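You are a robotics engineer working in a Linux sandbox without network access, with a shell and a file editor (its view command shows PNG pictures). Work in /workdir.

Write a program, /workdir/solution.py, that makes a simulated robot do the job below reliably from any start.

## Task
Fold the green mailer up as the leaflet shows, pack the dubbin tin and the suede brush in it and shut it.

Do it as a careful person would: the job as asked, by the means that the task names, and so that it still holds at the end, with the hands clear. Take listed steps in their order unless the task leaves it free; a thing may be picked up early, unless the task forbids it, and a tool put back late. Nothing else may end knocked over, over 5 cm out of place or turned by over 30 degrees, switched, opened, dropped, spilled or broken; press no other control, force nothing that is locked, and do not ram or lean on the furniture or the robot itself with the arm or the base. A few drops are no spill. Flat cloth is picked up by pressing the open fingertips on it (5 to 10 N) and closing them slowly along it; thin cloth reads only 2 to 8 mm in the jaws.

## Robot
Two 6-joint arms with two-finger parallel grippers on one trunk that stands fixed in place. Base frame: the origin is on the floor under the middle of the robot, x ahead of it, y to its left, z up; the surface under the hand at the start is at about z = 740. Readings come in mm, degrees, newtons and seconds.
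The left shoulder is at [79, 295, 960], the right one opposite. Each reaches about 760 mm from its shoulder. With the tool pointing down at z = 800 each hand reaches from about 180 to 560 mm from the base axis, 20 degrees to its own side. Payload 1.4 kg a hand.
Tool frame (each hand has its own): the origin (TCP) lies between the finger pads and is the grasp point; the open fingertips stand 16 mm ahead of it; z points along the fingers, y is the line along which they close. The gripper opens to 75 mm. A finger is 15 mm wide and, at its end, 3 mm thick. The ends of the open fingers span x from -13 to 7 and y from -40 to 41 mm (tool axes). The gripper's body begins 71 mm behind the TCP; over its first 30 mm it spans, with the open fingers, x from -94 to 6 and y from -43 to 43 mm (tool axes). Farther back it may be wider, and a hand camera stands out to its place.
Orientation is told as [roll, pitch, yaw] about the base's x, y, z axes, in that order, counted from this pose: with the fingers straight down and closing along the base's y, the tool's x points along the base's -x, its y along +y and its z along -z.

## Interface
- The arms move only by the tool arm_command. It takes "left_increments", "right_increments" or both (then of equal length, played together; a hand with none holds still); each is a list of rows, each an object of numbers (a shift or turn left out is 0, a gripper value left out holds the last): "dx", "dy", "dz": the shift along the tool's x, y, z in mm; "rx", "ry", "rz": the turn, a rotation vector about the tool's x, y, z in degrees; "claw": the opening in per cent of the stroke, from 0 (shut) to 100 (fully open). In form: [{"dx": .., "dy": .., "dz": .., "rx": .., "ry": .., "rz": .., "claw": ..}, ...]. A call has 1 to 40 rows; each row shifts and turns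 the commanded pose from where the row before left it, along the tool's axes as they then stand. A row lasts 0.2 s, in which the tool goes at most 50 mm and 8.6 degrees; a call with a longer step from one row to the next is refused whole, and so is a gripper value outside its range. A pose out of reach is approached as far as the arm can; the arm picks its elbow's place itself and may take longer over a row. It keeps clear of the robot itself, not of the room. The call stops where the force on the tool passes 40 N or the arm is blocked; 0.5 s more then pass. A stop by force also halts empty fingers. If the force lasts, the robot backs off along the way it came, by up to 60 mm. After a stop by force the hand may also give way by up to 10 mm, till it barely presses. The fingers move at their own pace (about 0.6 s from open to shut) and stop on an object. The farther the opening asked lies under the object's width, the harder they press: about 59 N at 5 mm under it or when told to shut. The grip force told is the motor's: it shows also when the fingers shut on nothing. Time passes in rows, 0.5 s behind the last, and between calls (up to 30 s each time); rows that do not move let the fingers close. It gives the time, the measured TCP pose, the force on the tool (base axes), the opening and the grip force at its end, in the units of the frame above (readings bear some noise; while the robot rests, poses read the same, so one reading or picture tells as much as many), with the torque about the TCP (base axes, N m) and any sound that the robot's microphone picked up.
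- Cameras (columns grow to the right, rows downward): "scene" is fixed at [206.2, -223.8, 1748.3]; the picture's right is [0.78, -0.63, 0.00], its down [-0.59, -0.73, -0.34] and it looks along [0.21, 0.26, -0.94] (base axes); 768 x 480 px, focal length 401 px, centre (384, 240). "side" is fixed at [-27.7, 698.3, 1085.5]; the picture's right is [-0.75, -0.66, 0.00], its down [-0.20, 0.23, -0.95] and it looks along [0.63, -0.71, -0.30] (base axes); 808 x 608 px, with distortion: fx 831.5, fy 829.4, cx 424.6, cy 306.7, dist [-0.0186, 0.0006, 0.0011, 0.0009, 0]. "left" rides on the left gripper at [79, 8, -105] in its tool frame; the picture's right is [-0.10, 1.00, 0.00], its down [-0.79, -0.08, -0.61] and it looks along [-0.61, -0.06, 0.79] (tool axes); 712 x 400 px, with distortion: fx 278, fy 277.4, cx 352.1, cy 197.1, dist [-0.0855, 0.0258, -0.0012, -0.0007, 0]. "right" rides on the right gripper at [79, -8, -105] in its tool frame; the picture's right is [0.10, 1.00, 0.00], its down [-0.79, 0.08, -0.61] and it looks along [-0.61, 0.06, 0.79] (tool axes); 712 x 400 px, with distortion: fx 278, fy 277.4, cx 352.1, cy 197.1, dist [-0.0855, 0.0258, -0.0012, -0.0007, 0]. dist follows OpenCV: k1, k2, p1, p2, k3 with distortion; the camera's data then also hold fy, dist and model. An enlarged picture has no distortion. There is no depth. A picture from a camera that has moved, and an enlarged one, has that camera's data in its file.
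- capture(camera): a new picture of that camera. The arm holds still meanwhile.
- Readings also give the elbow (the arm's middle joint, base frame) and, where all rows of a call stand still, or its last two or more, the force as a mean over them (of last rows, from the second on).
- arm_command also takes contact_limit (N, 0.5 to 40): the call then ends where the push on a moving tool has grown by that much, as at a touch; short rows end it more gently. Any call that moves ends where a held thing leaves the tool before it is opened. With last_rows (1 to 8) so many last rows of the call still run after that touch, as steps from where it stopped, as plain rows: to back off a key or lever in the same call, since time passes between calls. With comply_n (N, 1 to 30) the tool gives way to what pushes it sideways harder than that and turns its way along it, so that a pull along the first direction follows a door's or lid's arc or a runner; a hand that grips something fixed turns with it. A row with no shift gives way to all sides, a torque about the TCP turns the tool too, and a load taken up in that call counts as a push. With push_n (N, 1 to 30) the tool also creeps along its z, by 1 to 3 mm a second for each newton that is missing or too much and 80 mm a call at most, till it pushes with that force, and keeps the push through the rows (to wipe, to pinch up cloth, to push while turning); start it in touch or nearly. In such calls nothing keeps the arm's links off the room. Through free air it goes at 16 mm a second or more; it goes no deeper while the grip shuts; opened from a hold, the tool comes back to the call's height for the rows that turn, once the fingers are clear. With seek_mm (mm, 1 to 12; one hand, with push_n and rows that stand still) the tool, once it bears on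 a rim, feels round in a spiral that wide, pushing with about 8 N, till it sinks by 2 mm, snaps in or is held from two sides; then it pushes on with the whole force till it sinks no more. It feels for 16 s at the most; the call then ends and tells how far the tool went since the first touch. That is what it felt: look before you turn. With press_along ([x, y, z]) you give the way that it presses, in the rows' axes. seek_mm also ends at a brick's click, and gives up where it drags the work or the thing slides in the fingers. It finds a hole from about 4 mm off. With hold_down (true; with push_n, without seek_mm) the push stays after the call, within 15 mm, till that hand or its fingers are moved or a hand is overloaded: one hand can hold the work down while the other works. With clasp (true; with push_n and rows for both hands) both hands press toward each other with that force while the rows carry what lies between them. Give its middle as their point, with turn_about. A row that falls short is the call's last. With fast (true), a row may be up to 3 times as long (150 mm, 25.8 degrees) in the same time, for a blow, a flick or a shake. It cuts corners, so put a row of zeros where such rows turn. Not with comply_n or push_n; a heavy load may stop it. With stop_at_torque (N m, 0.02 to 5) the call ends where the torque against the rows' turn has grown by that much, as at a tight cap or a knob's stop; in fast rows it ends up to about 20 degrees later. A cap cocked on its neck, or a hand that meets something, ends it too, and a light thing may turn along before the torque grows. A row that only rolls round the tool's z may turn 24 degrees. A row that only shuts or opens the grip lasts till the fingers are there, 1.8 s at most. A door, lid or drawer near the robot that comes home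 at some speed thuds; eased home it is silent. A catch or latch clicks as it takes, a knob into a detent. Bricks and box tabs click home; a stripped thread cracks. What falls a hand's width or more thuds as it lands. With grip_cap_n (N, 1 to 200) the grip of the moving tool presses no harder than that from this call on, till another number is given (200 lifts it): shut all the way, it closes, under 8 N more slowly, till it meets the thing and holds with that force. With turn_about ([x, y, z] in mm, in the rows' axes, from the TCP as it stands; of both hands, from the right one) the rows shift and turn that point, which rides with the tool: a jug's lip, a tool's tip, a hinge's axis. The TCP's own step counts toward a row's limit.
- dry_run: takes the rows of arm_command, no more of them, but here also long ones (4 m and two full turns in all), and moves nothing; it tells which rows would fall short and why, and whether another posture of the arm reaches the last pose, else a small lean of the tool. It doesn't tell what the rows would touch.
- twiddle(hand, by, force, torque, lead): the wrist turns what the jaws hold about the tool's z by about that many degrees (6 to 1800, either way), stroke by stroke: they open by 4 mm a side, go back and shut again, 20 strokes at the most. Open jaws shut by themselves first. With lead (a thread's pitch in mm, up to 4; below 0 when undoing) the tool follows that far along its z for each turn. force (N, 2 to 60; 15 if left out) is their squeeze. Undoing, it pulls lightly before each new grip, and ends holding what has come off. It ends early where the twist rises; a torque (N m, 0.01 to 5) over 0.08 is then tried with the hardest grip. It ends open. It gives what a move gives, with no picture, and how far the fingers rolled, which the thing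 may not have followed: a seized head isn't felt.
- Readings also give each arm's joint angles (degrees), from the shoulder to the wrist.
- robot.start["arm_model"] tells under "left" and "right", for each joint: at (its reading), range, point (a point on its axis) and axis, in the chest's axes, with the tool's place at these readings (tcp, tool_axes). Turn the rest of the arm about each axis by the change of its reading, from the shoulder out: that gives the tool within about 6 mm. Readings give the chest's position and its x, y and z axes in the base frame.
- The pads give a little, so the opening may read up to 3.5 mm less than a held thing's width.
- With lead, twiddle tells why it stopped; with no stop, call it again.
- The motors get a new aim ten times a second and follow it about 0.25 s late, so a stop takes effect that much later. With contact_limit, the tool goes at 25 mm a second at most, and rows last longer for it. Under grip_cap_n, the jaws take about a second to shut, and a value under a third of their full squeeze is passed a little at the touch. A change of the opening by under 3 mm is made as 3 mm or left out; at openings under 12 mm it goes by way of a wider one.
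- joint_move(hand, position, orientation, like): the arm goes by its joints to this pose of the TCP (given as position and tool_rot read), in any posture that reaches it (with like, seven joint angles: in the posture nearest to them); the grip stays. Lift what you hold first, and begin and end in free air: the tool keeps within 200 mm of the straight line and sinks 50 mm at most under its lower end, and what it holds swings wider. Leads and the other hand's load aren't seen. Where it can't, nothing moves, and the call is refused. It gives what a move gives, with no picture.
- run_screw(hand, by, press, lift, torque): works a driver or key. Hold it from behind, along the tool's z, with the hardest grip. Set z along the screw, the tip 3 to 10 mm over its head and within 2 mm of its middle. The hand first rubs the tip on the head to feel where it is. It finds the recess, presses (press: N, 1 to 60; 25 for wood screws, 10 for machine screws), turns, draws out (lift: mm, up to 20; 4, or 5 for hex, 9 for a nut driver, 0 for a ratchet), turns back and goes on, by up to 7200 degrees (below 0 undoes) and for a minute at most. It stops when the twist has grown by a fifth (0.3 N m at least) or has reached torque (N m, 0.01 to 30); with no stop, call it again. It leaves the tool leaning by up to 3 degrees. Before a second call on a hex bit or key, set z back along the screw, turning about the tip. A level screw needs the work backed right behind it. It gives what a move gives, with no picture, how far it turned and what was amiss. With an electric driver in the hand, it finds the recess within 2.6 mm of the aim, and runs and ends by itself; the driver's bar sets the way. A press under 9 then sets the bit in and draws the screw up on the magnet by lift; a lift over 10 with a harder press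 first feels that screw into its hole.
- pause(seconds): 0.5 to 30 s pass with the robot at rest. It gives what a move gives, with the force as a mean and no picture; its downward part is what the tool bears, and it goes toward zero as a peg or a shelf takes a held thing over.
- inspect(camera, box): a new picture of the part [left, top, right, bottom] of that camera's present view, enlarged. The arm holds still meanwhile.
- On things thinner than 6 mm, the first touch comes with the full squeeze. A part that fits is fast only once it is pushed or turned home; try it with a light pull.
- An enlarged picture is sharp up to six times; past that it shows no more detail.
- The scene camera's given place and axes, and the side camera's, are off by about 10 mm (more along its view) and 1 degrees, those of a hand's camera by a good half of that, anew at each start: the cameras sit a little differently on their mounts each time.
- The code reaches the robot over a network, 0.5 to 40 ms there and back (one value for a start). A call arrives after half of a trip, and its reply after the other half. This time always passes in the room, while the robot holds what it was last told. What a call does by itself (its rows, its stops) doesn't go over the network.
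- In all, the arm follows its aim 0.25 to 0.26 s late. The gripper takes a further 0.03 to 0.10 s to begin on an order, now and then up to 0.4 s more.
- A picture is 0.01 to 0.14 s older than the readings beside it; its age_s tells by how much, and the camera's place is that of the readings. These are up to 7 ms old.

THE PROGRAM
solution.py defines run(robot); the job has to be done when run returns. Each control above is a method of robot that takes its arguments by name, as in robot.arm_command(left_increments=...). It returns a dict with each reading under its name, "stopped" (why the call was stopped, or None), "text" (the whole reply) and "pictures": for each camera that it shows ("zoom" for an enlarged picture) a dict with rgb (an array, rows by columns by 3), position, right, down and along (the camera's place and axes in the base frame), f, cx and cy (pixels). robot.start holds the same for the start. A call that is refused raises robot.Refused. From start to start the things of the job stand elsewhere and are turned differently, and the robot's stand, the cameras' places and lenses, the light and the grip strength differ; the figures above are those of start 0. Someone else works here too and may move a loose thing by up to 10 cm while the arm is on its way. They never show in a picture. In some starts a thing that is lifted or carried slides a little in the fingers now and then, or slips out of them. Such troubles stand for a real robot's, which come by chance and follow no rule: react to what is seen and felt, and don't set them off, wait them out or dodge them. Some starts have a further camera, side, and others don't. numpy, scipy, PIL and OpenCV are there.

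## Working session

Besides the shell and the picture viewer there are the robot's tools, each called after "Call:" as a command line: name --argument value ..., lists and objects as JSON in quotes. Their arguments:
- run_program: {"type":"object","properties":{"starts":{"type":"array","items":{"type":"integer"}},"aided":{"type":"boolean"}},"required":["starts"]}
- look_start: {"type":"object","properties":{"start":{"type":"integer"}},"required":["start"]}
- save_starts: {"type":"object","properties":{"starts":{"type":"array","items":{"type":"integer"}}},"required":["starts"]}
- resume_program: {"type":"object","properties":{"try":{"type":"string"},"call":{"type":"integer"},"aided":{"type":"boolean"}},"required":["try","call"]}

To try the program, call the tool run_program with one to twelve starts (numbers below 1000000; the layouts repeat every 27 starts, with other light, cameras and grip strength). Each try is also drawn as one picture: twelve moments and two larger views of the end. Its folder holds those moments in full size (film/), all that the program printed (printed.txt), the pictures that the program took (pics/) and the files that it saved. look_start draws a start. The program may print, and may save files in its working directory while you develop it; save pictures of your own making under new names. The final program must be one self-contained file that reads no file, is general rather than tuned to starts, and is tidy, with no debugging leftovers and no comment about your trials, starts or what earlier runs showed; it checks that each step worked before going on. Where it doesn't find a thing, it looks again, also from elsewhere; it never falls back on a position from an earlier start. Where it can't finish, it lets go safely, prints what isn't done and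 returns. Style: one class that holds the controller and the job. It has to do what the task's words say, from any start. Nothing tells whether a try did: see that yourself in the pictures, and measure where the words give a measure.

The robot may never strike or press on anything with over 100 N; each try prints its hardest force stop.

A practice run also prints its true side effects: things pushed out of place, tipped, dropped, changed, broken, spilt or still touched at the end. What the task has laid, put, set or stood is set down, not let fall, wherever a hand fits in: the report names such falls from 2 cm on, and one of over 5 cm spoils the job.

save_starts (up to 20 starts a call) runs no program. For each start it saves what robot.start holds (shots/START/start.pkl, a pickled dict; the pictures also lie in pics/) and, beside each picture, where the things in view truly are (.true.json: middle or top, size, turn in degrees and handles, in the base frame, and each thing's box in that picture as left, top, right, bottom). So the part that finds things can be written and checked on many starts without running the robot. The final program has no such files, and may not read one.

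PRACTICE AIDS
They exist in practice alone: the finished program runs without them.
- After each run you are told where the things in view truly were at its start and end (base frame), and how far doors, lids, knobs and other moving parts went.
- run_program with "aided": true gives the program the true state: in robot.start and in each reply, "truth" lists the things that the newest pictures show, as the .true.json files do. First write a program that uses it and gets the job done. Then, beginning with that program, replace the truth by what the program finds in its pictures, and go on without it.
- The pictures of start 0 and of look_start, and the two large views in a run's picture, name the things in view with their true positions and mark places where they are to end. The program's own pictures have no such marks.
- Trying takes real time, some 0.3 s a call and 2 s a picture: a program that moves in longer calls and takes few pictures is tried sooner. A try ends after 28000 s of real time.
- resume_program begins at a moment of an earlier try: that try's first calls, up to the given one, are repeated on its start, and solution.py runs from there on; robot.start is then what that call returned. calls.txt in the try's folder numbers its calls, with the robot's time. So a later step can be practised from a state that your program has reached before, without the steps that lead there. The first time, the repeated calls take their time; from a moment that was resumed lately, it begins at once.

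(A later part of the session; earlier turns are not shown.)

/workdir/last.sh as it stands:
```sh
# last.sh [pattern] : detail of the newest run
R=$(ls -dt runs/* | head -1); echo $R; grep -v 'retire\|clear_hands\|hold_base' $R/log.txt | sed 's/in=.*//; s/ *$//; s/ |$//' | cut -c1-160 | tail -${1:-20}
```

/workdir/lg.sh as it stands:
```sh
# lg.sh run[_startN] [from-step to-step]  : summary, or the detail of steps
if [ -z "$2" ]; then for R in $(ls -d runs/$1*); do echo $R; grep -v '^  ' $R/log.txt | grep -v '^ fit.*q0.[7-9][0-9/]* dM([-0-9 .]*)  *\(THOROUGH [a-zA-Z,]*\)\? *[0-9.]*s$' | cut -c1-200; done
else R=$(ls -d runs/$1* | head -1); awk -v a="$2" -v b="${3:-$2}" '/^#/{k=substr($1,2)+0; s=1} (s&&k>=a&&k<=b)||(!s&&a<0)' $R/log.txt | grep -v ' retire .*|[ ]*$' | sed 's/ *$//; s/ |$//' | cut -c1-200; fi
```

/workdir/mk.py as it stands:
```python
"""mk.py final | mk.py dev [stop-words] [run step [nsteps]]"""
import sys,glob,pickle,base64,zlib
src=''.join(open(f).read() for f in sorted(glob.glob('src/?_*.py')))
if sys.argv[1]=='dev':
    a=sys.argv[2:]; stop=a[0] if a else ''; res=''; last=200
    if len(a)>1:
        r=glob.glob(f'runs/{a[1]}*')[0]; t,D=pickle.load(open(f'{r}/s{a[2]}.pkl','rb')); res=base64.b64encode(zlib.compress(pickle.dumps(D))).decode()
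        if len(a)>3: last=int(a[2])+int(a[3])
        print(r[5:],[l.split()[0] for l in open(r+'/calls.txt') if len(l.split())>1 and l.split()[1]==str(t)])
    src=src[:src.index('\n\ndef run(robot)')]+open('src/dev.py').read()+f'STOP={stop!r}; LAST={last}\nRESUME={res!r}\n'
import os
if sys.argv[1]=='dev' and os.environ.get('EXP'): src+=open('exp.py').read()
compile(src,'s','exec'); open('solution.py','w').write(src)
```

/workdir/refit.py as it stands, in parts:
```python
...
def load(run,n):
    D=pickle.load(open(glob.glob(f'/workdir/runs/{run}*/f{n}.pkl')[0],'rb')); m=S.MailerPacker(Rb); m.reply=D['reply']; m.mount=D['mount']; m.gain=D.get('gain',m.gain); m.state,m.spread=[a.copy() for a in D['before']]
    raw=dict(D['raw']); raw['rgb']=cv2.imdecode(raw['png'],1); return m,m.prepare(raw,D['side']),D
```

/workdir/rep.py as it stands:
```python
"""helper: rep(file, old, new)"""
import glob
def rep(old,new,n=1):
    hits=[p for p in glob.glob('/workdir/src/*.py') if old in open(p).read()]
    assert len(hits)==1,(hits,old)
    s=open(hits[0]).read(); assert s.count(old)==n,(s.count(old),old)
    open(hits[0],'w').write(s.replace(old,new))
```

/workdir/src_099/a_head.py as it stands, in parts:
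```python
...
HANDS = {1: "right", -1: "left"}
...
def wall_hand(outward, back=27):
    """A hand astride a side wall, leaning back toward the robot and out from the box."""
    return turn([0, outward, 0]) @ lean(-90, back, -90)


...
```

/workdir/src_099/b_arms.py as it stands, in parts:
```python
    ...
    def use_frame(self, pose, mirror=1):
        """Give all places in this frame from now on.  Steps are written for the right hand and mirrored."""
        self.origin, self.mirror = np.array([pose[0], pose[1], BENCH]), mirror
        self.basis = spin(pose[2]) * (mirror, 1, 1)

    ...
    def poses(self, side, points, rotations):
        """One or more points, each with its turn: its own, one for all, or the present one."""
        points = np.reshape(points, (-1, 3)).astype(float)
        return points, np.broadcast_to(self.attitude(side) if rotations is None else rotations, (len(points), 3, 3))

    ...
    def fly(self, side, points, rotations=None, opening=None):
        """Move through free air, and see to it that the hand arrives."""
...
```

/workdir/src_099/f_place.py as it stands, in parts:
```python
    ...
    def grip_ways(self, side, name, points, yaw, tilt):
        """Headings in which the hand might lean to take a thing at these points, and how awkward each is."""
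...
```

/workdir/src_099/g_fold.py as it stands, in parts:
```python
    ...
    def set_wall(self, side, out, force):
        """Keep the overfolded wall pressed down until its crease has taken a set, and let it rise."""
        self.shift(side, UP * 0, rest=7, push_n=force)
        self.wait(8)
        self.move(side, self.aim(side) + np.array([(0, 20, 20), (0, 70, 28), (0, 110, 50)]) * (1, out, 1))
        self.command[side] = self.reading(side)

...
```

```bash
cd /workdir && sh lg.sh 100_start113 0 0 | cut -c1-230; grep SHORT runs/100_start113/log.txt | cut -c1-230; grep BEAR runs/100_*/log.txt | cut -c1-200; grep '^#\|^!!' runs/100_start112/log.txt | cut -c1-150; cat tb.py
```

```text
#0 t24.2 [M=386,-54,-80] -> set the tin aside
  [29] l take.fly (-4 -39 85) e(0 0 0) F(0 1 1) o75 |    SHORT row 11 (row 11: the arm would meet the robot's body; short by 13.0 mm and 0.0 degrees)
  find tin left c1.52 [331. 242.   0.] true [326.0, 242.0, 750.0] -58.0 0
  [31] l take.touch.fly (0 -34 85) e(0 0 0) F(-1 0 1) o75 |    SHORT row 1 (row 1: the arm would meet the robot's body; short by 23.0 mm and 0.0 degrees)
!! set the tin aside: the left hand fell short
  [32] l clear_hands.re (278 208 141) e(-5 5 0) F(0 0 -2) o75
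  [34] l clear_hands.re (312 405 218) e(-2 -5 -3) F(-3 0 -2) o75
 fit6 scene q0.96/328 dM(-1 0 0.8)    0.1s
  find tin scene c1.58 [324. 242.   0.] true [326.0, 242.0, 750.0] -58.0 0
  [29] l take.fly (-4 -39 85) e(0 0 0) F(0 1 1) o75 |    SHORT row 11 (row 11: the arm would meet the robot's body; short by 13.0 mm and 0.0 degrees)
  [31] l take.touch.fly (0 -34 85) e(0 0 0) F(-1 0 1) o75 |    SHORT row 1 (row 1: the arm would meet the robot's body; short by 23.0 mm and 0.0 degrees)
  [39] l take.fly (-6 -40 85) e(0 0 0) F(1 1 1) o75 |    SHORT row 11 (row 11: the arm would meet the robot's body; short by 13.0 mm and 0.0 degrees)
  [41] l take.touch.fly (-1 -35 85) e(0 0 0) F(1 -1 1) o75 |    SHORT row 1 (row 1: the arm would meet the robot's body; short by 24.0 mm and 0.0 degrees)
  [48] l take.fly (-4 -39 85) e(0 0 0) F(0 -1 1) o75 |    SHORT row 11 (row 11: the arm would meet the robot's body; short by 10.0 mm and 0.0 degrees)
  [50] l take.touch.fly (1 -36 86) e(0 0 0) F(0 0 1) o75 |    SHORT row 1 (row 1: the arm would meet the robot's body; short by 25.0 mm and 0.0 degrees)
  [113] l slide (275 50 1) e(0 0 0) F(6 0 5) o0 | M=355,-106,-48   SHORT row 3 (row 3: the arm would meet the robot's body; short by 1.0 mm and 0.0 degrees)
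runs/100_start112/log.txt:BEARINGS edge 296.0 end 488.0 hub [420.  50.] desk [445.  50.] berth [420.  85. 180.] mount [-0.7 -5.6  2.6] [-1.   3.8 -1.2] err [ 0.8  0.6 -1.   1.2 -1.4 -1.2  0.1  3.  -4.
runs/100_start113/log.txt:BEARINGS edge 248.0 end 388.0 hub [420. -12.] desk [445. -12.] berth [420   0   0] mount [-3.3  0.8  6.6] [-1.4  3.9  0. ] err [-0.5  0.1  0.2 -0.4  1.1 -0.8  0.1  0.7 -0.8  
#0 t23.6 [M=490,136,170] -> slide the blank between the hands
#1 t46.7 [M=431,89,173] -> lift the tuck flap
#2 t89.1 [lid=19 M=431,89,173] -> break the walls' creases
#3 t161.2 [F=20 B=24 lid=22 M=432,95,173] -> raise the front wall
#4 t220.0 [F=86 B=24 lid=22 lfe=-9 rfe=-9 M=432,95,173] -> raise the back wall
#5 t282.3 [F=69 B=84 lid=-4 lfe=-9 lbe=-10 rfe=-9 rbe=-10 M=433,96,177] -> turn the box to face the robot
#6 t311.6 [F=70 B=86 lfe=-9 lbe=-10 rfe=-9 rbe=-10 M=457,59,-92] -> fold the right ears in
#7 t377.1 [F=76 B=72 lfe=-9 lbe=-10 rfe=90 rbe=87 M=455,60,-92] -> fold the left ears in
#8 t441.1 [F=76 B=74 lfe=92 lbe=85 rfe=90 rbe=87 M=454,59,-92] -> curl the right flap
#9 t489.3 [F=76 B=74 lid=-2 lfe=92 lbe=85 rfe=90 rbe=87 rt=8 ri=12 M=451,61,-92] -> square the walls for the right side
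#10 t545.7 [F=86 B=85 lid=-4 lfe=92 lbe=85 rfe=90 rbe=87 rt=8 ri=12 M=450,62,-92] -> raise the right wall
#11 t601.8 [F=86 B=84 lid=-4 lfe=92 lbe=85 rfe=90 rbe=87 ro=50 rt=48 ri=13 M=446,65,-92] -> roll the right wall in
#12 t659.7 [F=88 B=88 lid=-4 lfe=92 lbe=85 rfe=89 rbe=89 ro=90 rt=80 ri=99 M=445,66,-92] -> curl the left flap
#13 t706.1 [F=88 B=88 lid=-4 lfe=92 lbe=85 lt=12 li=13 rfe=89 rbe=89 ro=90 rt=80 ri=99 M=442,63,-92] -> raise the left wall
#14 t759.9 [F=88 B=88 lid=-4 lfe=89 lbe=85 lo=50 lt=55 li=14 rfe=89 rbe=89 ro=90 rt=80 ri=99 M=438,59,-93] -> roll the left wall in
#15 t813.4 [F=89 B=89 lid=-4 lfe=90 lbe=90 lo=90 lt=80 li=99 rfe=90 rbe=90 ro=90 rt=80 ri=99 M=437,57,-93] -> pack the brush
import sys,re,glob
run=sys.argv[1]
for f in sorted(glob.glob(f'runs/{run}_start*/log.txt'),key=lambda f:int(re.findall(r'start(\d+)',f)[0])):
    L=[l for l in open(f) if l[0]=='#']; o=[]
    for a,b in zip(L,L[1:]):
        g=a.split('-> ')[1]; d=dict(re.findall(r'(\w+)=(-?\d+)',b)); G=lambda k:d.get(k,'0')
        k=None
        for w,t in (('raise the front','F'),('raise the back','B'),('face the','T'),('ears','e'),('square','sq'),('curl','c'),('raise the right','R'),('roll the right','ro')):
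            if w in g: k=t
        if k: o.append(f"{k}:{G('F')}/{G('B')}"+(f"({G('rfe')},{G('rbe')})" if k=='B' else f"({G('rt')},{G('ri')})" if k=='R' else ''))
        if k=='ro': break
    print(re.findall(r'start(\d+)',f)[0],' '.join(o))
```

```bash
cd /workdir && python3 tb.py 098; for r in 098_start41 100_start112 098_start67; do echo == $r; n=$(grep '^#.*raise the back' runs/$r/log.txt | head -1 | sed -E 's/^#([0-9]+).*/\1/'); sh lg.sh $r $n $n | cut -c1-170 | grep -v clear_hands; done
```

```text
33 F:87/30 B:70/85(-12,-10) T:70/86 e:75/77 e:77/76 c:77/76 sq:87/85 R:87/84(53,10) ro:88/88
37 F:87/32 B:70/86(-12,-13) T:70/87 e:76/77 e:76/76 c:76/76 sq:87/86 R:87/84(52,10) ro:88/88
41 F:87/33 B:70/84(-12,-6) T:70/84 e:76/75 e:78/73 c:78/73 sq:87/84 sq:87/84 R:87/82(42,26) ro:87/83
45 F:88/28 B:71/86(-14,-12) T:72/87 e:78/76 e:79/78 c:79/77 sq:88/86 R:88/84(50,16) ro:88/88
47 F:87/30 B:70/86(-12,-12) T:71/87 e:77/77 e:78/76 c:78/76 sq:88/86 R:87/84(53,10) ro:88/88
51 F:87/31 B:70/86(-12,-12) T:70/86 e:76/77 e:78/74 c:78/74 sq:87/86 R:87/84(51,6) R:87/84(51,6) ro:86/85
53 F:86/27 B:69/86(-11,-12) T:70/87 e:77/76 e:78/78 c:78/78 sq:86/86 R:86/84(53,12) ro:86/85
56 F:86/25 B:69/85(-10,-10) T:69/86 e:77/76 e:77/77 c:77/77 sq:86/85 R:86/84(53,12) ro:88/88
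57 F:87/34 B:70/86(-10,-13) T:70/87 e:74/78 e:78/77 c:78/77 sq:88/87 R:88/82(42,19) sq:88/86 R:88/84(47,19) ro:88/88
58 F:86/28 B:69/85(-11,-10) T:70/86 e:76/71 e:74/74 c:74/74 sq:86/85 R:86/84(52,12) ro:88/88
63 F:87/35 B:70/86(-13,-14) T:71/87 e:78/78 e:76/75 c:76/75 sq:88/87 R:88/85(55,6) ro:88/88
67 F:85/24 B:69/85(-8,-9) T:69/86 e:75/74 e:77/74 c:77/74 c:77/74 sq:86/85 R:86/84(53,12) sq:86/85 ro:86/85
== 098_start41
#8 t341.4 [F=87 B=33 lid=23 lfe=-12 rfe=-12 M=429,7,177] -> raise the back wall
  [350] l fly (0 -19 83) e(0 1 -3) F(0 0 0) o0
  fit24 left q0.66/117 dM(-3 -4 0.1) [-0.4  1.  -1.   0.8  1.4  2.7] OFF lid:26/23 rfe:-1/-12 lfe:0/-12  0.3s
  [352] l pin.touch.fly (1 -9 18) e(-1 1 -3) F(1 0 0) o0
  [355] l pin.touch (1 -8 3) e(0 0 0) F(-3 0 3) o0 |  stopped in row 8 (left hand): the force
  [356] l pin.hold_down. (2 -9 0) e(2 -7 -7) F(-4 -2 15) o0
  [358] l  (1 -10 1) e(3 -7 -8) F(-3 -4 12) o0 | F=71 B=32
  [359] l hold_down.bear (2 -10 0) e(5 -15 -17) F(-1 -6 18) o0 | F=69
  [363] r fly (0 180 45) e(0 0 0) F(0 0 2) o0 H18 | F=70
  [366] r sweep_wall (1 95 16) e(-1 -2 -2) F(1 1 2) o0 H18 | B=35
  [366] r sweep_wall.ste (-1 86 18) e(0 0 1) F(0 1 -2) o0 H19 | B=40 lid=24
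  [367] r sweep_wall.ste (-1 83 25) e(0 -1 3) F(-1 1 -4) o0 H18 | B=44
  [368] r sweep_wall.ste (-1 79 29) e(1 -4 7) F(-2 1 -4) o0 H18 | B=51 lid=23
  [369] r sweep_wall.ste (-1 78 31) e(2 -5 8) F(-3 1 -5) o0 H19 | B=53
  [370] r sweep_wall.ste (-1 71 35) e(2 -8 11) F(-1 2 -4) o0 H19 | B=63
  [371] r sweep_wall.ste (-1 59 39) e(3 -9 11) F(1 4 -4) o0 H19 | B=80
  [372] r sweep_wall.ste (0 47 42) e(3 -8 6) F(1 5 0) o0 H18 | B=96
  [373] r sweep_wall.ste (0 34 43) e(3 -4 0) F(1 4 3) o0 H18 | B=112
  [373] r sweep_wall.ste (0 33 41) e(2 -1 -4) F(0 2 6) o0 H18 | B=114 lid=21
  [374] r sweep_wall.ste (0 32 40) e(2 3 -8) F(-1 2 6) o0 H17 | B=115 lid=18
  [375] r sweep_wall.ste (0 25 36) e(2 7 -11) F(2 3 8) o0 H17 | B=124 lid=4
  [376] r sweep_wall.ste (0 26 35) e(2 9 -13) F(0 1 10) o0 H18
  [376] r sweep_wall.ste (0 31 31) e(2 7 -10) F(1 2 7) o0 H19 | B=123 lid=6
  [377] r sweep_wall.ste (0 28 25) e(1 3 -9) F(2 4 10) o0 H17 | B=130 lid=-5 lbe=0
  [378] r sweep_wall.ste (0 28 25) e(1 0 -6) F(2 3 6) o0 H18
  [379] r sweep_wall (1 26 23) e(0 2 0) F(2 5 10) o0 H17 | B=134 lid=-12
  [382] r set_wall (2 22 18) e(-1 6 4) F(0 8 16) o0 H18 | B=142 lid=-24 lbe=-15 lw=-1 rbe=-15
  wait 8 | B=143 lid=-25 lbe=-18 rbe=-18
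  [392] r set_wall (-6 131 53) e(6 7 20) F(-2 -1 -1) o0 H20 | B=84 lid=-2 lbe=-6 rbe=-6
  [393] r  (1 204 68) e(-1 -4 2) F(3 0 0) o0 H19
  [395] l lift (2 -32 74) e(1 -2 8) F(-1 1 -2) o0 H3
 fit25 scene q0.92/225 dM(-2 -3 0.0)  OFF rfe:-2/-12 lfe:-0/-12  2.6s
 fit26 scene q0.94/239 dM(-2 -3 0.0)  OFF rfe:-2/-12 THOROUGH lfe,F 1.0s
== 100_start112
#4 t220.0 [F=86 B=24 lid=22 lfe=-9 rfe=-9 M=432,95,173] -> raise the back wall
  [226] l fly (0 -21 81) e(0 3 -1) F(0 -1 1) o0
  fit17 left q0.79/122 dM(-4 -1 0.2) [ 0.4  3.2 -4.4  5.4  1.2 -2.2] OFF lid:26/22  0.3s
  [229] l pin.touch.fly (0 -11 17) e(0 3 -2) F(0 0 1) o0
  [232] l pin.touch (1 -10 -1) e(0 0 0) F(2 -1 1) o0 |  stopped in row 9 (left hand): the force
  [233] l pin.hold_down. (2 -10 -3) e(2 -6 -5) F(-2 -2 16) o0
  [234] l  (1 -12 -3) e(3 -4 -5) F(0 -5 12) o0 | F=64 M=432,94,173
  [236] l hold_down.bear (1 -13 -4) e(3 -12 -14) F(0 -6 18) o0 | F=62 M=432,93,173
  [240] r fly (2 180 48) e(-2 0 -3) F(0 0 2) o0 H17 | F=63
  [242] r sweep_wall (0 100 19) e(0 -7 -4) F(4 18 12) o0 H20 | F=65 B=23 lid=37 M=433,94,175
  [244] r sweep_wall.ste (1 82 17) e(-1 -1 0) F(0 2 0) o0 H19 | F=69 B=38 lid=26 M=433,97,176
  [244] r sweep_wall.ste (1 84 17) e(-1 1 2) F(-2 0 -3) o0 H18 | lid=27
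  [245] r sweep_wall.ste (1 83 24) e(-2 -1 5) F(0 2 -4) o0 H18 | B=42 lid=24 M=433,97,177
  [246] r sweep_wall.ste (1 80 28) e(-3 -5 9) F(0 1 -5) o0 H18 | B=48 lid=23
  [247] r sweep_wall.ste (1 79 30) e(-3 -7 11) F(0 1 -6) o0 H18 | B=51
  [248] r sweep_wall.ste (2 71 36) e(-4 -10 12) F(0 4 -4) o0 H18 | B=61 M=433,96,177
  [248] r sweep_wall.ste (1 70 37) e(-5 -11 13) F(2 3 -6) o0 H18 | B=64
  [249] r sweep_wall.ste (-2 55 47) e(-3 -9 6) F(3 5 -2) o0 H17 | B=84
  [250] r sweep_wall.ste (-1 55 46) e(-2 -7 2) F(0 2 3) o0 H17 | B=85
  [251] r sweep_wall.ste (-1 53 45) e(-1 -4 -1) F(0 3 4) o0 H18 | B=88
  [251] r sweep_wall.ste (0 42 44) e(-1 0 -7) F(3 4 4) o0 H17 | B=100
  [252] r sweep_wall.ste (0 42 43) e(-1 4 -11) F(1 2 7) o0 H19 | B=103
  [253] r sweep_wall.ste (-1 44 40) e(0 6 -12) F(0 2 2) o0 H20 | B=102
  [254] r sweep_wall.ste (0 45 27) e(0 -2 -3) F(2 5 3) o0 H18
  [254] r sweep_wall.ste (0 45 27) e(0 -7 3) F(2 6 1) o0 H19 | B=100
  [255] r sweep_wall.ste (0 45 28) e(0 -12 8) F(1 7 -1) o0 H18 | B=101
  [256] r sweep_wall.ste (0 30 33) e(0 -10 3) F(2 6 1) o0 H18 | B=118 lid=14
  [257] r sweep_wall.ste (0 25 30) e(0 -11 1) F(2 8 3) o0 H17 | B=127 lid=1
  [258] r sweep_wall (1 21 25) e(-1 0 5) F(1 7 8) o0 H19 | B=135 lid=-12 lbe=-1 rbe=-1
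  [261] r set_wall (2 17 19) e(-2 4 11) F(-1 10 17) o0 H19 | B=143 lid=-25 lbe=-18 lw=-1 rbe=-18
  wait 8 | B=145 lid=-28 lbe=-25 rbe=-25
  [271] r set_wall (-2 120 55) e(3 11 25) F(-3 -1 -1) o0 H20 | B=85 lid=-4 lbe=-10 rbe=-10
  [272] r  (3 204 68) e(-3 -4 2) F(-3 0 -2) o0 H19
  [274] l lift (1 -38 74) e(1 -2 4) F(0 0 -2) o0 H2 | B=84
 fit18 scene q0.67/323 dM(-4 0 -0.4)    2.4s
 fit19 scene q0.67/320 dM(-4 0 -0.4)   THOROUGH B,rbe 0.9s
== 098_start67
#5 t265.9 [F=85 B=24 lid=24 lfe=-8 rfe=-8 M=400,3,-1] -> raise the back wall
  [273] r fly (2 -18 81) e(-2 0 -1) F(1 -1 2) o0
  fit18 right q0.61/131 dM(-7 -1 0.4) [-0.2  2.3 -2.9  4.3 -1.2 -1.3] OFF B:20/24 lid:30/24  0.3s
  [276] r pin.touch.fly (2 -8 17) e(-2 0 -2) F(0 0 1) o0
  [278] r pin.touch (2 -8 0) e(0 0 0) F(0 0 3) o0 |  stopped in row 9 (right hand): the force
  [280] r pin.hold_down. (3 -8 -3) e(3 -9 -7) F(1 -2 11) o0
  [281] r  (2 -9 -3) e(4 -8 -6) F(-2 -1 9) o0 | F=65
  [283] r hold_down.bear (4 -8 -5) e(7 -18 -17) F(-3 -4 15) o0 | F=63
  [287] l fly (2 183 46) e(-2 -3 -1) F(0 0 1) o0 H17 | F=64
  [290] l sweep_wall (-3 98 16) e(3 -5 -1) F(-1 9 5) o0 H16 | lid=37 M=400,2,-2
  [290] l sweep_wall.ste (-5 92 17) e(8 -9 2) F(-1 20 10) o0 H21 | F=65 B=27 lid=38 rw=-1 M=400,1,-3
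  [291] l sweep_wall.ste (-5 90 19) e(12 -10 4) F(-6 17 9) o0 H20 | B=30 lid=37
  [292] l sweep_wall.ste (5 82 19) e(6 -4 5) F(-2 2 1) o0 H21 | F=66 B=39 lid=29 M=399,0,-3
  [293] l sweep_wall.ste (5 80 25) e(3 -3 7) F(-1 1 -5) o0 H16 | B=45 lid=24
  [293] l sweep_wall.ste (4 82 27) e(0 -3 7) F(1 1 -5) o0 H17 | B=46
  [294] l sweep_wall.ste (5 78 31) e(-3 -6 9) F(1 1 -5) o0 H18 | B=51
  [295] l sweep_wall.ste (4 78 33) e(-6 -7 9) F(3 1 -5) o0 H17 | B=53
  [296] l sweep_wall.ste (4 69 37) e(-9 -8 10) F(1 5 -2) o0 H17 | B=65
  [297] l sweep_wall.ste (-2 57 42) e(-6 -8 8) F(1 5 -1) o0 H16 | B=83
  [298] l sweep_wall.ste (-3 47 43) e(-4 -7 3) F(4 5 1) o0 H18 | B=96
  [298] l sweep_wall.ste (-2 45 40) e(-2 -5 1) F(0 4 2) o0 H16 | B=99
  [299] l sweep_wall.ste (-3 36 37) e(0 -4 0) F(2 4 3) o0 H17 | B=112
  [300] l sweep_wall.ste (-2 30 34) e(2 -4 -2) F(1 6 6) o0 H18 | B=122 lid=10
  [300] l sweep_wall.ste (-2 22 29) e(3 -3 -4) F(1 6 9) o0 H17 | B=134 lid=-9 rbe=0
  [302] l sweep_wall (-2 22 28) e(1 -1 0) F(0 6 9) o0 H17 | B=136 lid=-11 lbe=-2 rbe=-2
  [304] l set_wall (0 18 23) e(0 3 5) F(-2 9 18) o0 H17 | B=143 lid=-23 lbe=-18 rbe=-18
  wait 8 | B=144 lid=-25 lbe=-24 rbe=-24
  [314] l set_wall (-2 126 60) e(1 6 18) F(0 1 -2) o0 H18 | B=85 lid=-1 lbe=-9 rbe=-9
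  [315] l  (-2 201 70) e(2 -1 0) F(2 1 1) o0 H19
  [318] r lift (3 -37 73) e(1 1 5) F(0 1 -2) o0 H3 | F=69
 fit19 scene q0.93/212 dM(-7 -2 1.2)  OFF lid:2/-1  2.5s
```

```bash
cd /workdir && cat runs/090*/printed.txt | cut -c1-420 | head -30
```

```text
(no output)
```

```bash
cd /workdir && python3 - <<'E'
from rep import rep
rep("self.set_wall(side, 1, 20)","self.set_wall(side, 1, 28)")
E
python3 mk.py dev '' 098_start41 8 1; ls runs/090*; cat runs/090*/log.txt | cut -c1-500 | head -20
```

```text
098_start41 ['205', '206']
calls.txt
dry.pkl
film
film.png
pics
printed.txt
solution.pycat: 'runs/090*/log.txt': No such file or directory
```

Call:
resume_program --try "098_start41" --call 206 --aided true

```text
start 41: the program ran to its end; ended at 401 s after 39 calls; force stops 0; side effects: none; picture: runs/101_start41/film.png
truly, at the start (base frame, mm): green mailer middle [458.0, -176.0, 741.0], turned 146.0 degrees; dubbin tin middle [502.0, 88.0, 750.0], turned -32.0 degrees; green mailer inside top [455.0, -180.0, 743.0], turned 146.0 degrees; suede brush middle [588.0, -410.0, 752.0], turned -96.0 degrees; green mailer tuck flap middle [331.0, -365.0, 741.0], turned to -0.0 degrees (shut 90.0, open 0.0); green mailer lid middle [371.0, -305.0, 741.0], turned to -0.0 degrees (shut 90.0, open 0.0); green mailer right lid wing middle [292.0, -253.0, 741.0], turned to 0.0 degrees (shut 90.0, open 0.0); green mailer back wall middle [414.0, -241.0, 741.0], turned to -0.0 degrees (shut 90.0, open 0.0); green mailer right back ear middle [325.0, -180.0, 741.0], turned to 0.0 degrees (shut 90.0, open 0.0); green mailer left lid wing middle [449.0, -358.0, 741.0], turned to 0.0 degrees (shut 90.0, open 0.0); green mailer left back ear middle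 [505.0, -300.0, 741.0], turned to 0.0 degrees (shut 90.0, open 0.0); green mailer right outer wall middle [364.0, -113.0, 741.0], turned to -0.0 degrees (shut 90.0, open 0.0); green mailer right wall top middle [341.0, -98.0, 741.0], turned to 0.0 degrees (shut 90.0, open 0.0); green mailer right inner wall middle [318.0, -83.0, 741.0], turned to 0.0 degrees (shut 90.0, open 0.0); green mailer left outer wall middle [551.0, -240.0, 741.0], turned to -0.0 degrees (shut 90.0, open 0.0); green mailer left wall top middle [575.0, -255.0, 741.0], turned to 0.0 degrees (shut 90.0, open 0.0)
truly, at the end (base frame, mm): green mailer middle [429.0, 7.0, 741.0], turned 177.0 degrees; dubbin tin middle [596.0, 190.0, 750.0], turned -17.0 degrees; green mailer inside top [428.0, 3.0, 743.0], turned 177.0 degrees; suede brush middle [632.0, -438.0, 752.0], turned -15.0 degrees; scrap tray middle [460.0, -565.0, 752.0], turned -90.0 degrees; green mailer tuck flap middle [424.0, -84.0, 910.0], turned to -0.2 degrees (shut 90.0, open 0.0); green mailer right lid wing middle [331.0, -58.0, 841.0], turned to 0.0 degrees (shut 90.0, open 0.0); boot stud middle [508.0, -700.0, 870.0], turned -90.0 degrees; green mailer lid middle [425.0, -63.0, 840.0], turned to -15.5 degrees (shut 90.0, open 0.0); green mailer right front ear middle [325.0, 78.0, 762.0], turned to -11.6 degrees (shut 90.0, open 0.0); worn stud middle [552.0, -700.0, 866.0], turned -90.0 degrees; green mailer right back ear middle [320.0, -52.0, 764.0], turned to -26.3 degrees (shut 90.0, open 0.0); green mailer front wall middle [432.0, 69.0, 764.0], turned to 69.7 degrees (shut 90.0, open 0.0); green mailer left lid wing middle [519.0, -69.0, 841.0], turned to -1.4 degrees (shut 90.0, open 0.0); green mailer back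 wall middle [426.0, -47.0, 766.0], turned to 88.6 degrees (shut 90.0, open 0.0); green mailer right wall top middle [288.0, 14.0, 742.0], turned to -0.0 degrees (shut 90.0, open 0.0)
truly, parts that move: green mailer tuck flap turns from 90 (shut) to 0 (open) degrees: -0 at the start, -14.3 to 11.6 on the way, -0.2 at the end; green mailer lid turns from 90 (shut) to 0 (open) degrees: -0 at the start, -40.4 to 45.9 on the way, -15.5 at the end; green mailer right lid wing turns from 90 (shut) to 0 (open) degrees: 0 at the start, 0 to 0 on the way, 0 at the end; green mailer back wall turns from 90 (shut) to 0 (open) degrees: -0 at the start, -0.7 to 153.1 on the way, 88.6 at the end; green mailer right back ear turns from 90 (shut) to 0 (open) degrees: 0 at the start, -53.4 to 0 on the way, -26.3 at the end; green mailer left lid wing turns from 90 (shut) to 0 (open) degrees: 0 at the start, -1.4 to 0 on the way, -1.4 at the end; green mailer left back ear turns from 90 (shut) to 0 (open) degrees: 0 at the start, -53.4 to 1.4 on the way, -26.3 at the end; green mailer right outer wall turns from 90 (shut) to 0 (open) degrees: -0 at the start, -0 to 3.5 on the way, 0.1 at the end
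```

```bash
cd /workdir && sh last.sh 16 | cut -c1-170; cat runs/090*/solution.py | tail -25 | cut -c1-200; python3 - <<'E'
import pickle,glob
d=pickle.load(open(glob.glob('runs/090*/dry.pkl')[0],'rb'))
print(type(d),len(d))
it=list(d.items()) if isinstance(d,dict) else d
for x in it[:3]: print(str(x)[:700])
E
```

```text
runs/101_start41
  [372] r sweep_wall.ste (2 25 36) e(-4 6 -11) F(3 3 7) o0 H18 | B=124 lid=4
  [372] r sweep_wall.ste (1 27 35) e(-5 8 -13) F(1 2 10) o0 H18 | B=125 lid=3
  [373] r sweep_wall.ste (0 30 31) e(-4 8 -11) F(1 2 7) o0 H19
  [374] r sweep_wall.ste (-1 29 25) e(-3 3 -9) F(3 5 9) o0 H18 | B=130 lid=-5 lbe=0
  [375] r sweep_wall.ste (-1 29 25) e(-3 0 -7) F(4 5 7) o0 H19
  [375] r sweep_wall.ste (0 27 25) e(-2 -2 -5) F(1 5 7) o0 H18 | B=131 lid=-6
  [377] r sweep_wall (0 26 23) e(-1 1 0) F(1 6 10) o0 H18 | B=134 lid=-12 M=429,6,177
  [379] r set_wall (1 20 15) e(-3 7 8) F(0 12 23) o0 H17 | B=147 lid=-31 lbe=-27 lw=-1 rbe=-27 M=429,7,177
  wait 8 | B=153 lid=-40 lbe=-53 rbe=-53
  [389] r set_wall (-4 126 47) e(3 10 27) F(-2 -1 -2) o0 H16 | B=89 lid=-16 lbe=-26 rbe=-26
  [390] r  (-4 203 70) e(4 -3 0) F(2 -1 1) o0 H19
  [392] l lift (2 -34 75) e(-1 -1 7) F(-3 1 -1) o0 H1
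 fit25 scene q0.86/231 dM(-2 -3 0.1)  OFF rfe:-1/-12 rbe:-4/-26 lfe:-0/-12  2.5s
 fit26 scene q0.93/256 dM(-2 -3 0.1)  OFF rfe:-2/-12 THOROUGH B,rbe,F,lfe 2.0s
#9 t401.4 [F=70 B=89 lid=-16 lfe=-12 lbe=-26 rfe=-12 rbe=-26 M=429,7,177] -> turn the box to face the robot
END t401 calls 39 wall 71
                if self.tries[self.goal] > TRIES:
                    raise LookupError(f"{TRIES} tries were not enough")
                self.attempt(*step[1:])
            print("The mailer is folded, packed and shut.")
        except (LookupError, RuntimeError, self.robot.Refused) as trouble:
            print(f"Not done: could not {self.goal} ({trouble}); the steps after that are left undone.")
            for side in list(self.busy):
                with suppress(RuntimeError, self.robot.Refused):
                    self.retire(side)
import pickle
def run(robot):
    s=MailerPacker(robot); out=[]
    s.place_arm(1,np.array([310.,-400,215.]))
    for x in (260,300,340,380):
        for y in (-170,-240,-310,-380,-450):
            for way in range(60,300,20):
                R=lean(way,41,way); p=np.array([x,y,10.])
                if s.twist(1,p,R)>100 or s.overreach(1,p+UP*BENCH,R)>0: continue
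                rows=[]; here,facing=s.command[1]
                for z in (170,75,10):
                    there,nf=s.to_robot(1,np.array([x,y,z*1.]),R)
                    rows.append(dict(zip(("dx","dy","dz","rx","ry","rz"),np.r_[facing.T@(there-here),rotvec(facing.T@nf)].tolist()))); here,facing=there,nf
                r=robot.dry_run(right_increments=rows)
                out.append((x,y,way,bool(s.can_work(1,p,R)),r['text']))
    pickle.dump(out,open('dry.pkl','wb'))
<class 'list'> 151
(260, -170, 120, True, "right hand would fall short: row 2, 3 (row 2: the arm would meet the robot's body; short by 12.0 mm and 0.0 degrees; no clear posture reaches the last pose from here; it does with the tool turned by [5.0, 12.0, -7.0] degrees about the base axes)")
(260, -170, 140, False, "right hand would fall short: row 2, 3 (row 2: the arm would meet the robot's body; short by 14.0 mm and 0.0 degrees; no clear posture reaches the last pose from here; it does with the tool turned by [-17.0, 15.0, -20.0] degrees about the base axes)")
(260, -170, 160, False, "right hand would fall short: row 2, 3 (row 2: the arm would meet the robot's body; short by 12.0 mm and 0.0 degrees; no clear posture reaches the last pose from here; it does with the tool turned by [-11.0, -7.0, -7.0] degrees about the base axes)")
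```

```bash
cd /workdir && python3 - <<'E'
import pickle,glob,collections
d=pickle.load(open(glob.glob('runs/090*/dry.pkl')[0],'rb'))
print(collections.Counter(x[4][:34] for x in d))
print([x[4] for x in d if 'short' not in x[4][:34]][:1])
E
grep -h "^#\|^!!" runs/098_start41/log.txt | sed -n '15,30p' | cut -c1-150;  sh lg.sh 098_start67 14 14 | cut -c1-170 | grep -v clear_hands
```

```text
Counter({'every row is in reach': 132, 'right hand would fall short: row 2': 13, 'right hand would fall short: row 1': 6})
['every row is in reach']
#14 t671.0 [F=87 B=84 lfe=89 lbe=87 rfe=93 rbe=79 rt=8 ri=23 M=454,-41,-91] -> square the walls for the right side
#15 t720.1 [F=87 B=84 lfe=89 lbe=87 rfe=93 rbe=79 rt=8 ri=23 M=454,-41,-91] -> raise the right wall
#16 t778.4 [F=87 B=82 lfe=89 lbe=87 rfe=93 rbe=80 ro=51 rt=42 ri=26 M=450,-38,-91] -> roll the right wall in
#17 t862.1 [F=87 B=83 lfe=89 lbe=87 rfe=89 rbe=89 ro=90 rt=77 ri=102 M=448,-36,-91] -> square the walls for the right side
#18 t911.0 [F=87 B=90 lfe=89 lbe=87 rfe=89 rbe=90 ro=90 rt=77 ri=102 M=446,-36,-92] -> roll the right wall in
#19 t974.3 [F=88 B=88 lfe=89 lbe=87 rfe=89 rbe=89 ro=90 rt=79 ri=100 M=445,-35,-92] -> curl the left flap
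#20 t1025.7 [F=88 B=88 lfe=89 lbe=87 lt=9 li=23 rfe=89 rbe=89 ro=90 rt=79 ri=100 M=442,-38,-92] -> raise the left wall
#21 t1088.7 [F=88 B=88 lfe=88 lbe=87 lo=50 lt=46 li=24 rfe=89 rbe=89 ro=90 rt=79 ri=100 M=438,-40,-92] -> roll the left wall in
#22 t1155.8 [F=89 B=89 lfe=90 lbe=90 lo=90 lt=80 li=100 rfe=90 rbe=90 ro=90 rt=79 ri=100 M=438,-41,-92] -> pack the brush
#23 t1209.2 [F=89 B=89 lfe=90 lbe=90 lo=90 lt=80 li=100 rfe=90 rbe=90 ro=90 rt=79 ri=100 M=442,-40,-93] brush(29 5 15 1) -> pack the tin
#24 t1251.5 [F=89 B=89 lfe=90 lbe=90 lo=90 lt=80 li=100 rfe=90 rbe=90 ro=90 rt=79 ri=100 M=442,-40,-93] tin(-24 19 13 ) brush(33 4 15 1) -> fold the r
#25 t1318.8 [F=89 B=91 lid=2 lfe=90 lbe=90 lo=90 lt=80 li=100 rfe=90 rbe=90 ro=90 rt=79 ri=100 rw=102 M=447,-37,-93] tin(-23 17 13 ) brush(33 1 15 1) 
#26 t1383.8 [F=90 B=91 lid=2 lfe=90 lbe=90 lo=90 lt=80 li=100 lw=102 rfe=90 rbe=90 ro=90 rt=79 ri=100 rw=102 M=455,-41,-94] tin(-23 13 13 ) brush(32 -
#27 t1409.4 [F=90 B=91 lid=2 lfe=90 lbe=90 lo=90 lt=80 li=100 lw=102 rfe=90 rbe=90 ro=90 rt=79 ri=100 rw=102 M=432,8,-2] tin(-30 7 13 ) brush(27 -0 15
#28 t1435.9 [F=90 B=90 lid=-2 lfe=90 lbe=90 lo=90 lt=80 li=100 lw=102 rfe=90 rbe=90 ro=90 rt=79 ri=100 rw=86 M=437,19,5] tin(-29 8 13 ) brush(29 1 15 
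#29 t1483.2 [F=90 B=90 tk=54 lfe=90 lbe=90 lo=90 lt=80 li=100 lw=102 rfe=90 rbe=90 ro=90 rt=79 ri=100 rw=86 M=439,15,4] tin(-32 9 13 ) brush(30 2 15 -
#14 t768.5 [F=86 B=85 lid=-2 lfe=92 lbe=86 rfe=88 rbe=85 ro=48 rt=53 ri=12 M=445,60,-88] -> roll the right wall in
  [777] l hold_base.fly (60 -11 111) e(0 1 -1) F(1 -2 0) o0
  fit46 left q0.94/141 dM(-10 1 -0.1) [ 0.9  1.3 -1.2  4.4  0.6  0.7]   0.1s
  [779] l hold_base (41 -9 61) e(1 4 -1) F(0 -1 1) o0
  [780] l hold_base.pin. (34 -3 16) e(2 -1 -1) F(1 0 2) o0
  [782] l hold_base.pin. (36 -5 6) e(0 0 0) F(1 -2 1) o0 |  stopped in row 6 (left hand): the force
  [785] l hold_base.pin. (37 -7 2) e(14 -22 -13) F(2 -3 19) o0
  [788] r fly (149 -18 120) e(1 3 0) F(1 -3 0) o48 H14
  fit47 right q0.84/120 dM(-9 1 -0.1) [-0.   1.5 -0.9  2.9 -0.5 -0.5]   0.1s
  [791] r fly (187 -10 38) e(-2 3 0) F(1 0 1) o48 H15
  [794] r press (118 -12 37) e(0 5 1) F(1 -3 1) o48 H14 | B=84 rbe=86 ro=71 rt=64 ri=13
  [795] r press (89 -7 37) e(-2 0 1) F(2 -3 1) o48 H14 | rfe=90 rbe=90 ro=90 rt=57
  [796] r press (88 -5 33) e(6 -2 -2) F(2 -2 2) o44 H15 | rt=77 ri=16
  [797] r press (88 -2 29) e(8 -5 -3) F(2 -2 2) o40 H14 | rt=91 ri=23
  [798] r press (88 -1 19) e(8 -6 -3) F(2 -2 3) o36 H16 | B=85 rt=96 ri=40
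  [800] r press (88 -2 12) e(7 -5 -3) F(2 -1 2) o33 H15 | B=86 rt=98 ri=49
  [802] r  (82 -2 14) e(3 -5 -2) F(-1 3 0) o8 H17 | lo=1 rt=70 ri=110 M=445,61,-88
  [802] r seat_tabs.jaws (84 -5 13) e(1 -2 -1) F(1 -2 0) o17 H15 | ri=109
  [804] r seat_tabs (83 -7 22) e(-1 0 4) F(0 0 -2) o16 H15
  [806] r seat_tabs.grip (82 -8 22) e(0 1 4) F(0 2 0) o10 H15 | rt=69 ri=110 M=445,60,-88
  [808] r seat_tabs (83 -8 19) e(-1 1 -8) F(2 -5 18) o9 H14 | rt=70
  [809] r seat_tabs.jaws (83 -8 12) e(-1 1 -1) F(-1 -1 0) o16 H15 | ri=108
  [810] r seat_tabs (83 -7 23) e(0 0 3) F(0 0 -1) o16 H16
  [812] r seat_tabs.grip (83 -8 23) e(-1 1 3) F(-3 3 1) o9 H15 | ri=110
  [814] r seat_tabs (84 -8 20) e(-2 1 -9) F(2 -6 19) o9 H15
  [815] r seat_tabs.jaws (84 -8 12) e(-2 1 -1) F(0 0 2) o16 H18 | ri=109
  [816] r seat_tabs (83 -7 24) e(-1 0 2) F(-1 0 -1) o16 H16
  [819] r seat_tabs.grip (84 -8 24) e(-2 1 2) F(0 1 0) o9 H16 | rt=69 ri=111 M=445,61,-88
  [821] r seat_tabs (84 -9 20) e(-2 2 -9) F(4 -7 17) o9 H17
  [822] r seat_tabs.jaws (82 -8 13) e(0 1 -2) F(1 -1 3) o16 H17 | rfe=89 rbe=89 ro=89 rt=73 ri=98
  [823] r seat_tabs (82 -8 23) e(0 1 3) F(-2 0 -3) o16 H16 | ri=96
  [826] r seat_tabs.grip (84 -9 24) e(-2 2 2) F(-2 2 1) o9 H16 | rfe=90 rbe=90 ro=90 rt=69 ri=111
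  [828] r seat_tabs (85 -10 20) e(-3 3 -9) F(1 -6 23) o9 H16 | rt=70 ri=110
  [829] r seat_tabs.jaws (82 -8 13) e(0 1 -2) F(0 -1 1) o22 H15 | rfe=89 rbe=89 ro=89 rt=72 ri=94
  [830] r seat_tabs (82 -7 68) e(0 0 2) F(0 0 -2) o22 H14 | B=85 rfe=88 rbe=85 ro=52 rt=55 ri=65
  [832] r  (193 -14 140) e(-3 -6 0) F(-2 2 0) o22 H18
  [834] l free_base.lift (-48 -6 113) e(1 -2 2) F(-1 0 -1) o0 H3 | M=444,61,-88
  [836] l free_base (-192 -35 161) e(2 -5 -1) F(0 1 -1) o0 H3
 fit48 scene q0.72/330 dM(-9 2 0.2)  OFF  rsum:106/120  2.3s
 fit49 scene q0.72/331 dM(-9 2 0.2)  OFF  rsum:104/120 THOROUGH rt,F,ri,ro 3.0s
```

```bash
cd /workdir && python3 - <<'E'
from rep import rep
rep("self.set_wall(side, 1, 28)","self.set_wall(side, 1, 26)")
rep("self.set_wall(-side, -1, 13)","self.set_wall(-side, -1, 20)")
rep('''    def send(self, side, rows, **options):''','''    def passable(self, side, points, rotation):
        """Whether the robot finds that the hand could go through these points."""
        command = self.command[side]
        rows = self.rows(side, *self.poses(side, points, rotation), 100)
        self.command[side] = command
        return "fall short" not in self.robot.dry_run(**{f"{HANDS[side]}_increments": rows[:40]})["text"]

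    def send(self, side, rows, **options):''')
rep('''    def take(self, side, name, tilts):
        """Pick a thing up; the frame is then the thing's, with the hand leaning toward its -y."""
        pose = self.things[name]
        for tilt in tilts:
            ways, strain = self.grip_ways(side, name, pose[:2], pose[2], tilt)
            if np.isfinite(strain.min()):
                break
        else:
            return False
        self.use_frame((*pose[:2], ways[strain.argmin()] + 90))
        self.fly(side, [(0, -35, 170), (0, -35, 75)], wall_hand(0, tilt), 75)
''','''    def choose_grip(self, side, name, tilts):
        """The first of these tilts with which the hand can get at a thing, and the frame to work in."""
        pose = self.things[name]
        for tilt in tilts:
            ways, strain = self.grip_ways(side, name, pose[:2], pose[2], tilt)
            for way in ways[strain.argsort()][:np.isfinite(strain).sum()]:
                self.use_frame((*pose[:2], way + 90))
                if self.passable(side, [*APPROACH, (0, -6, -2)], wall_hand(0, tilt)):
                    return tilt
        return None

    def take(self, side, name, tilts):
        """Pick a thing up; the frame is then the thing's, with the hand leaning toward its -y."""
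        tilt = self.choose_grip(side, name, tilts)
        if tilt is None:
            return False
        self.fly(side, APPROACH, wall_hand(0, tilt), 75)
''')
rep("GRIP_TILT = 41\n","\n# For taking a thing: how far the hand leans, and its way down to where it looks at the thing.\nGRIP_TILT, APPROACH = 41, ((0, -35, 170), (0, -35, 75))\n")
E
grep -n "Spy" -A6 src/dev.py | head -12; python3 mk.py dev ''
```

```text
8:class Spy:
9-    def __init__(s,r): s.r=r; s.start=r.start; s.Refused=r.Refused; s.n=0; s.d=None
10-    def __getattr__(s,k):
11-        def f(**kw):
12-            o=getattr(s.r,k)(**kw); s.n+=1; s.d.note(o); return o
13-        return f
14-class Dev(MailerPacker):
--
17:        spy=Spy(robot); spy.d=s; super().__init__(spy); s.note(robot.start)
18-    def log(s,*a): print(*a,file=s.f)
19-    def note(s,r):
20-        s.t=r.get('t',s.t); s.T.update({t['name']:t for t in r.get('truth',[])})
```

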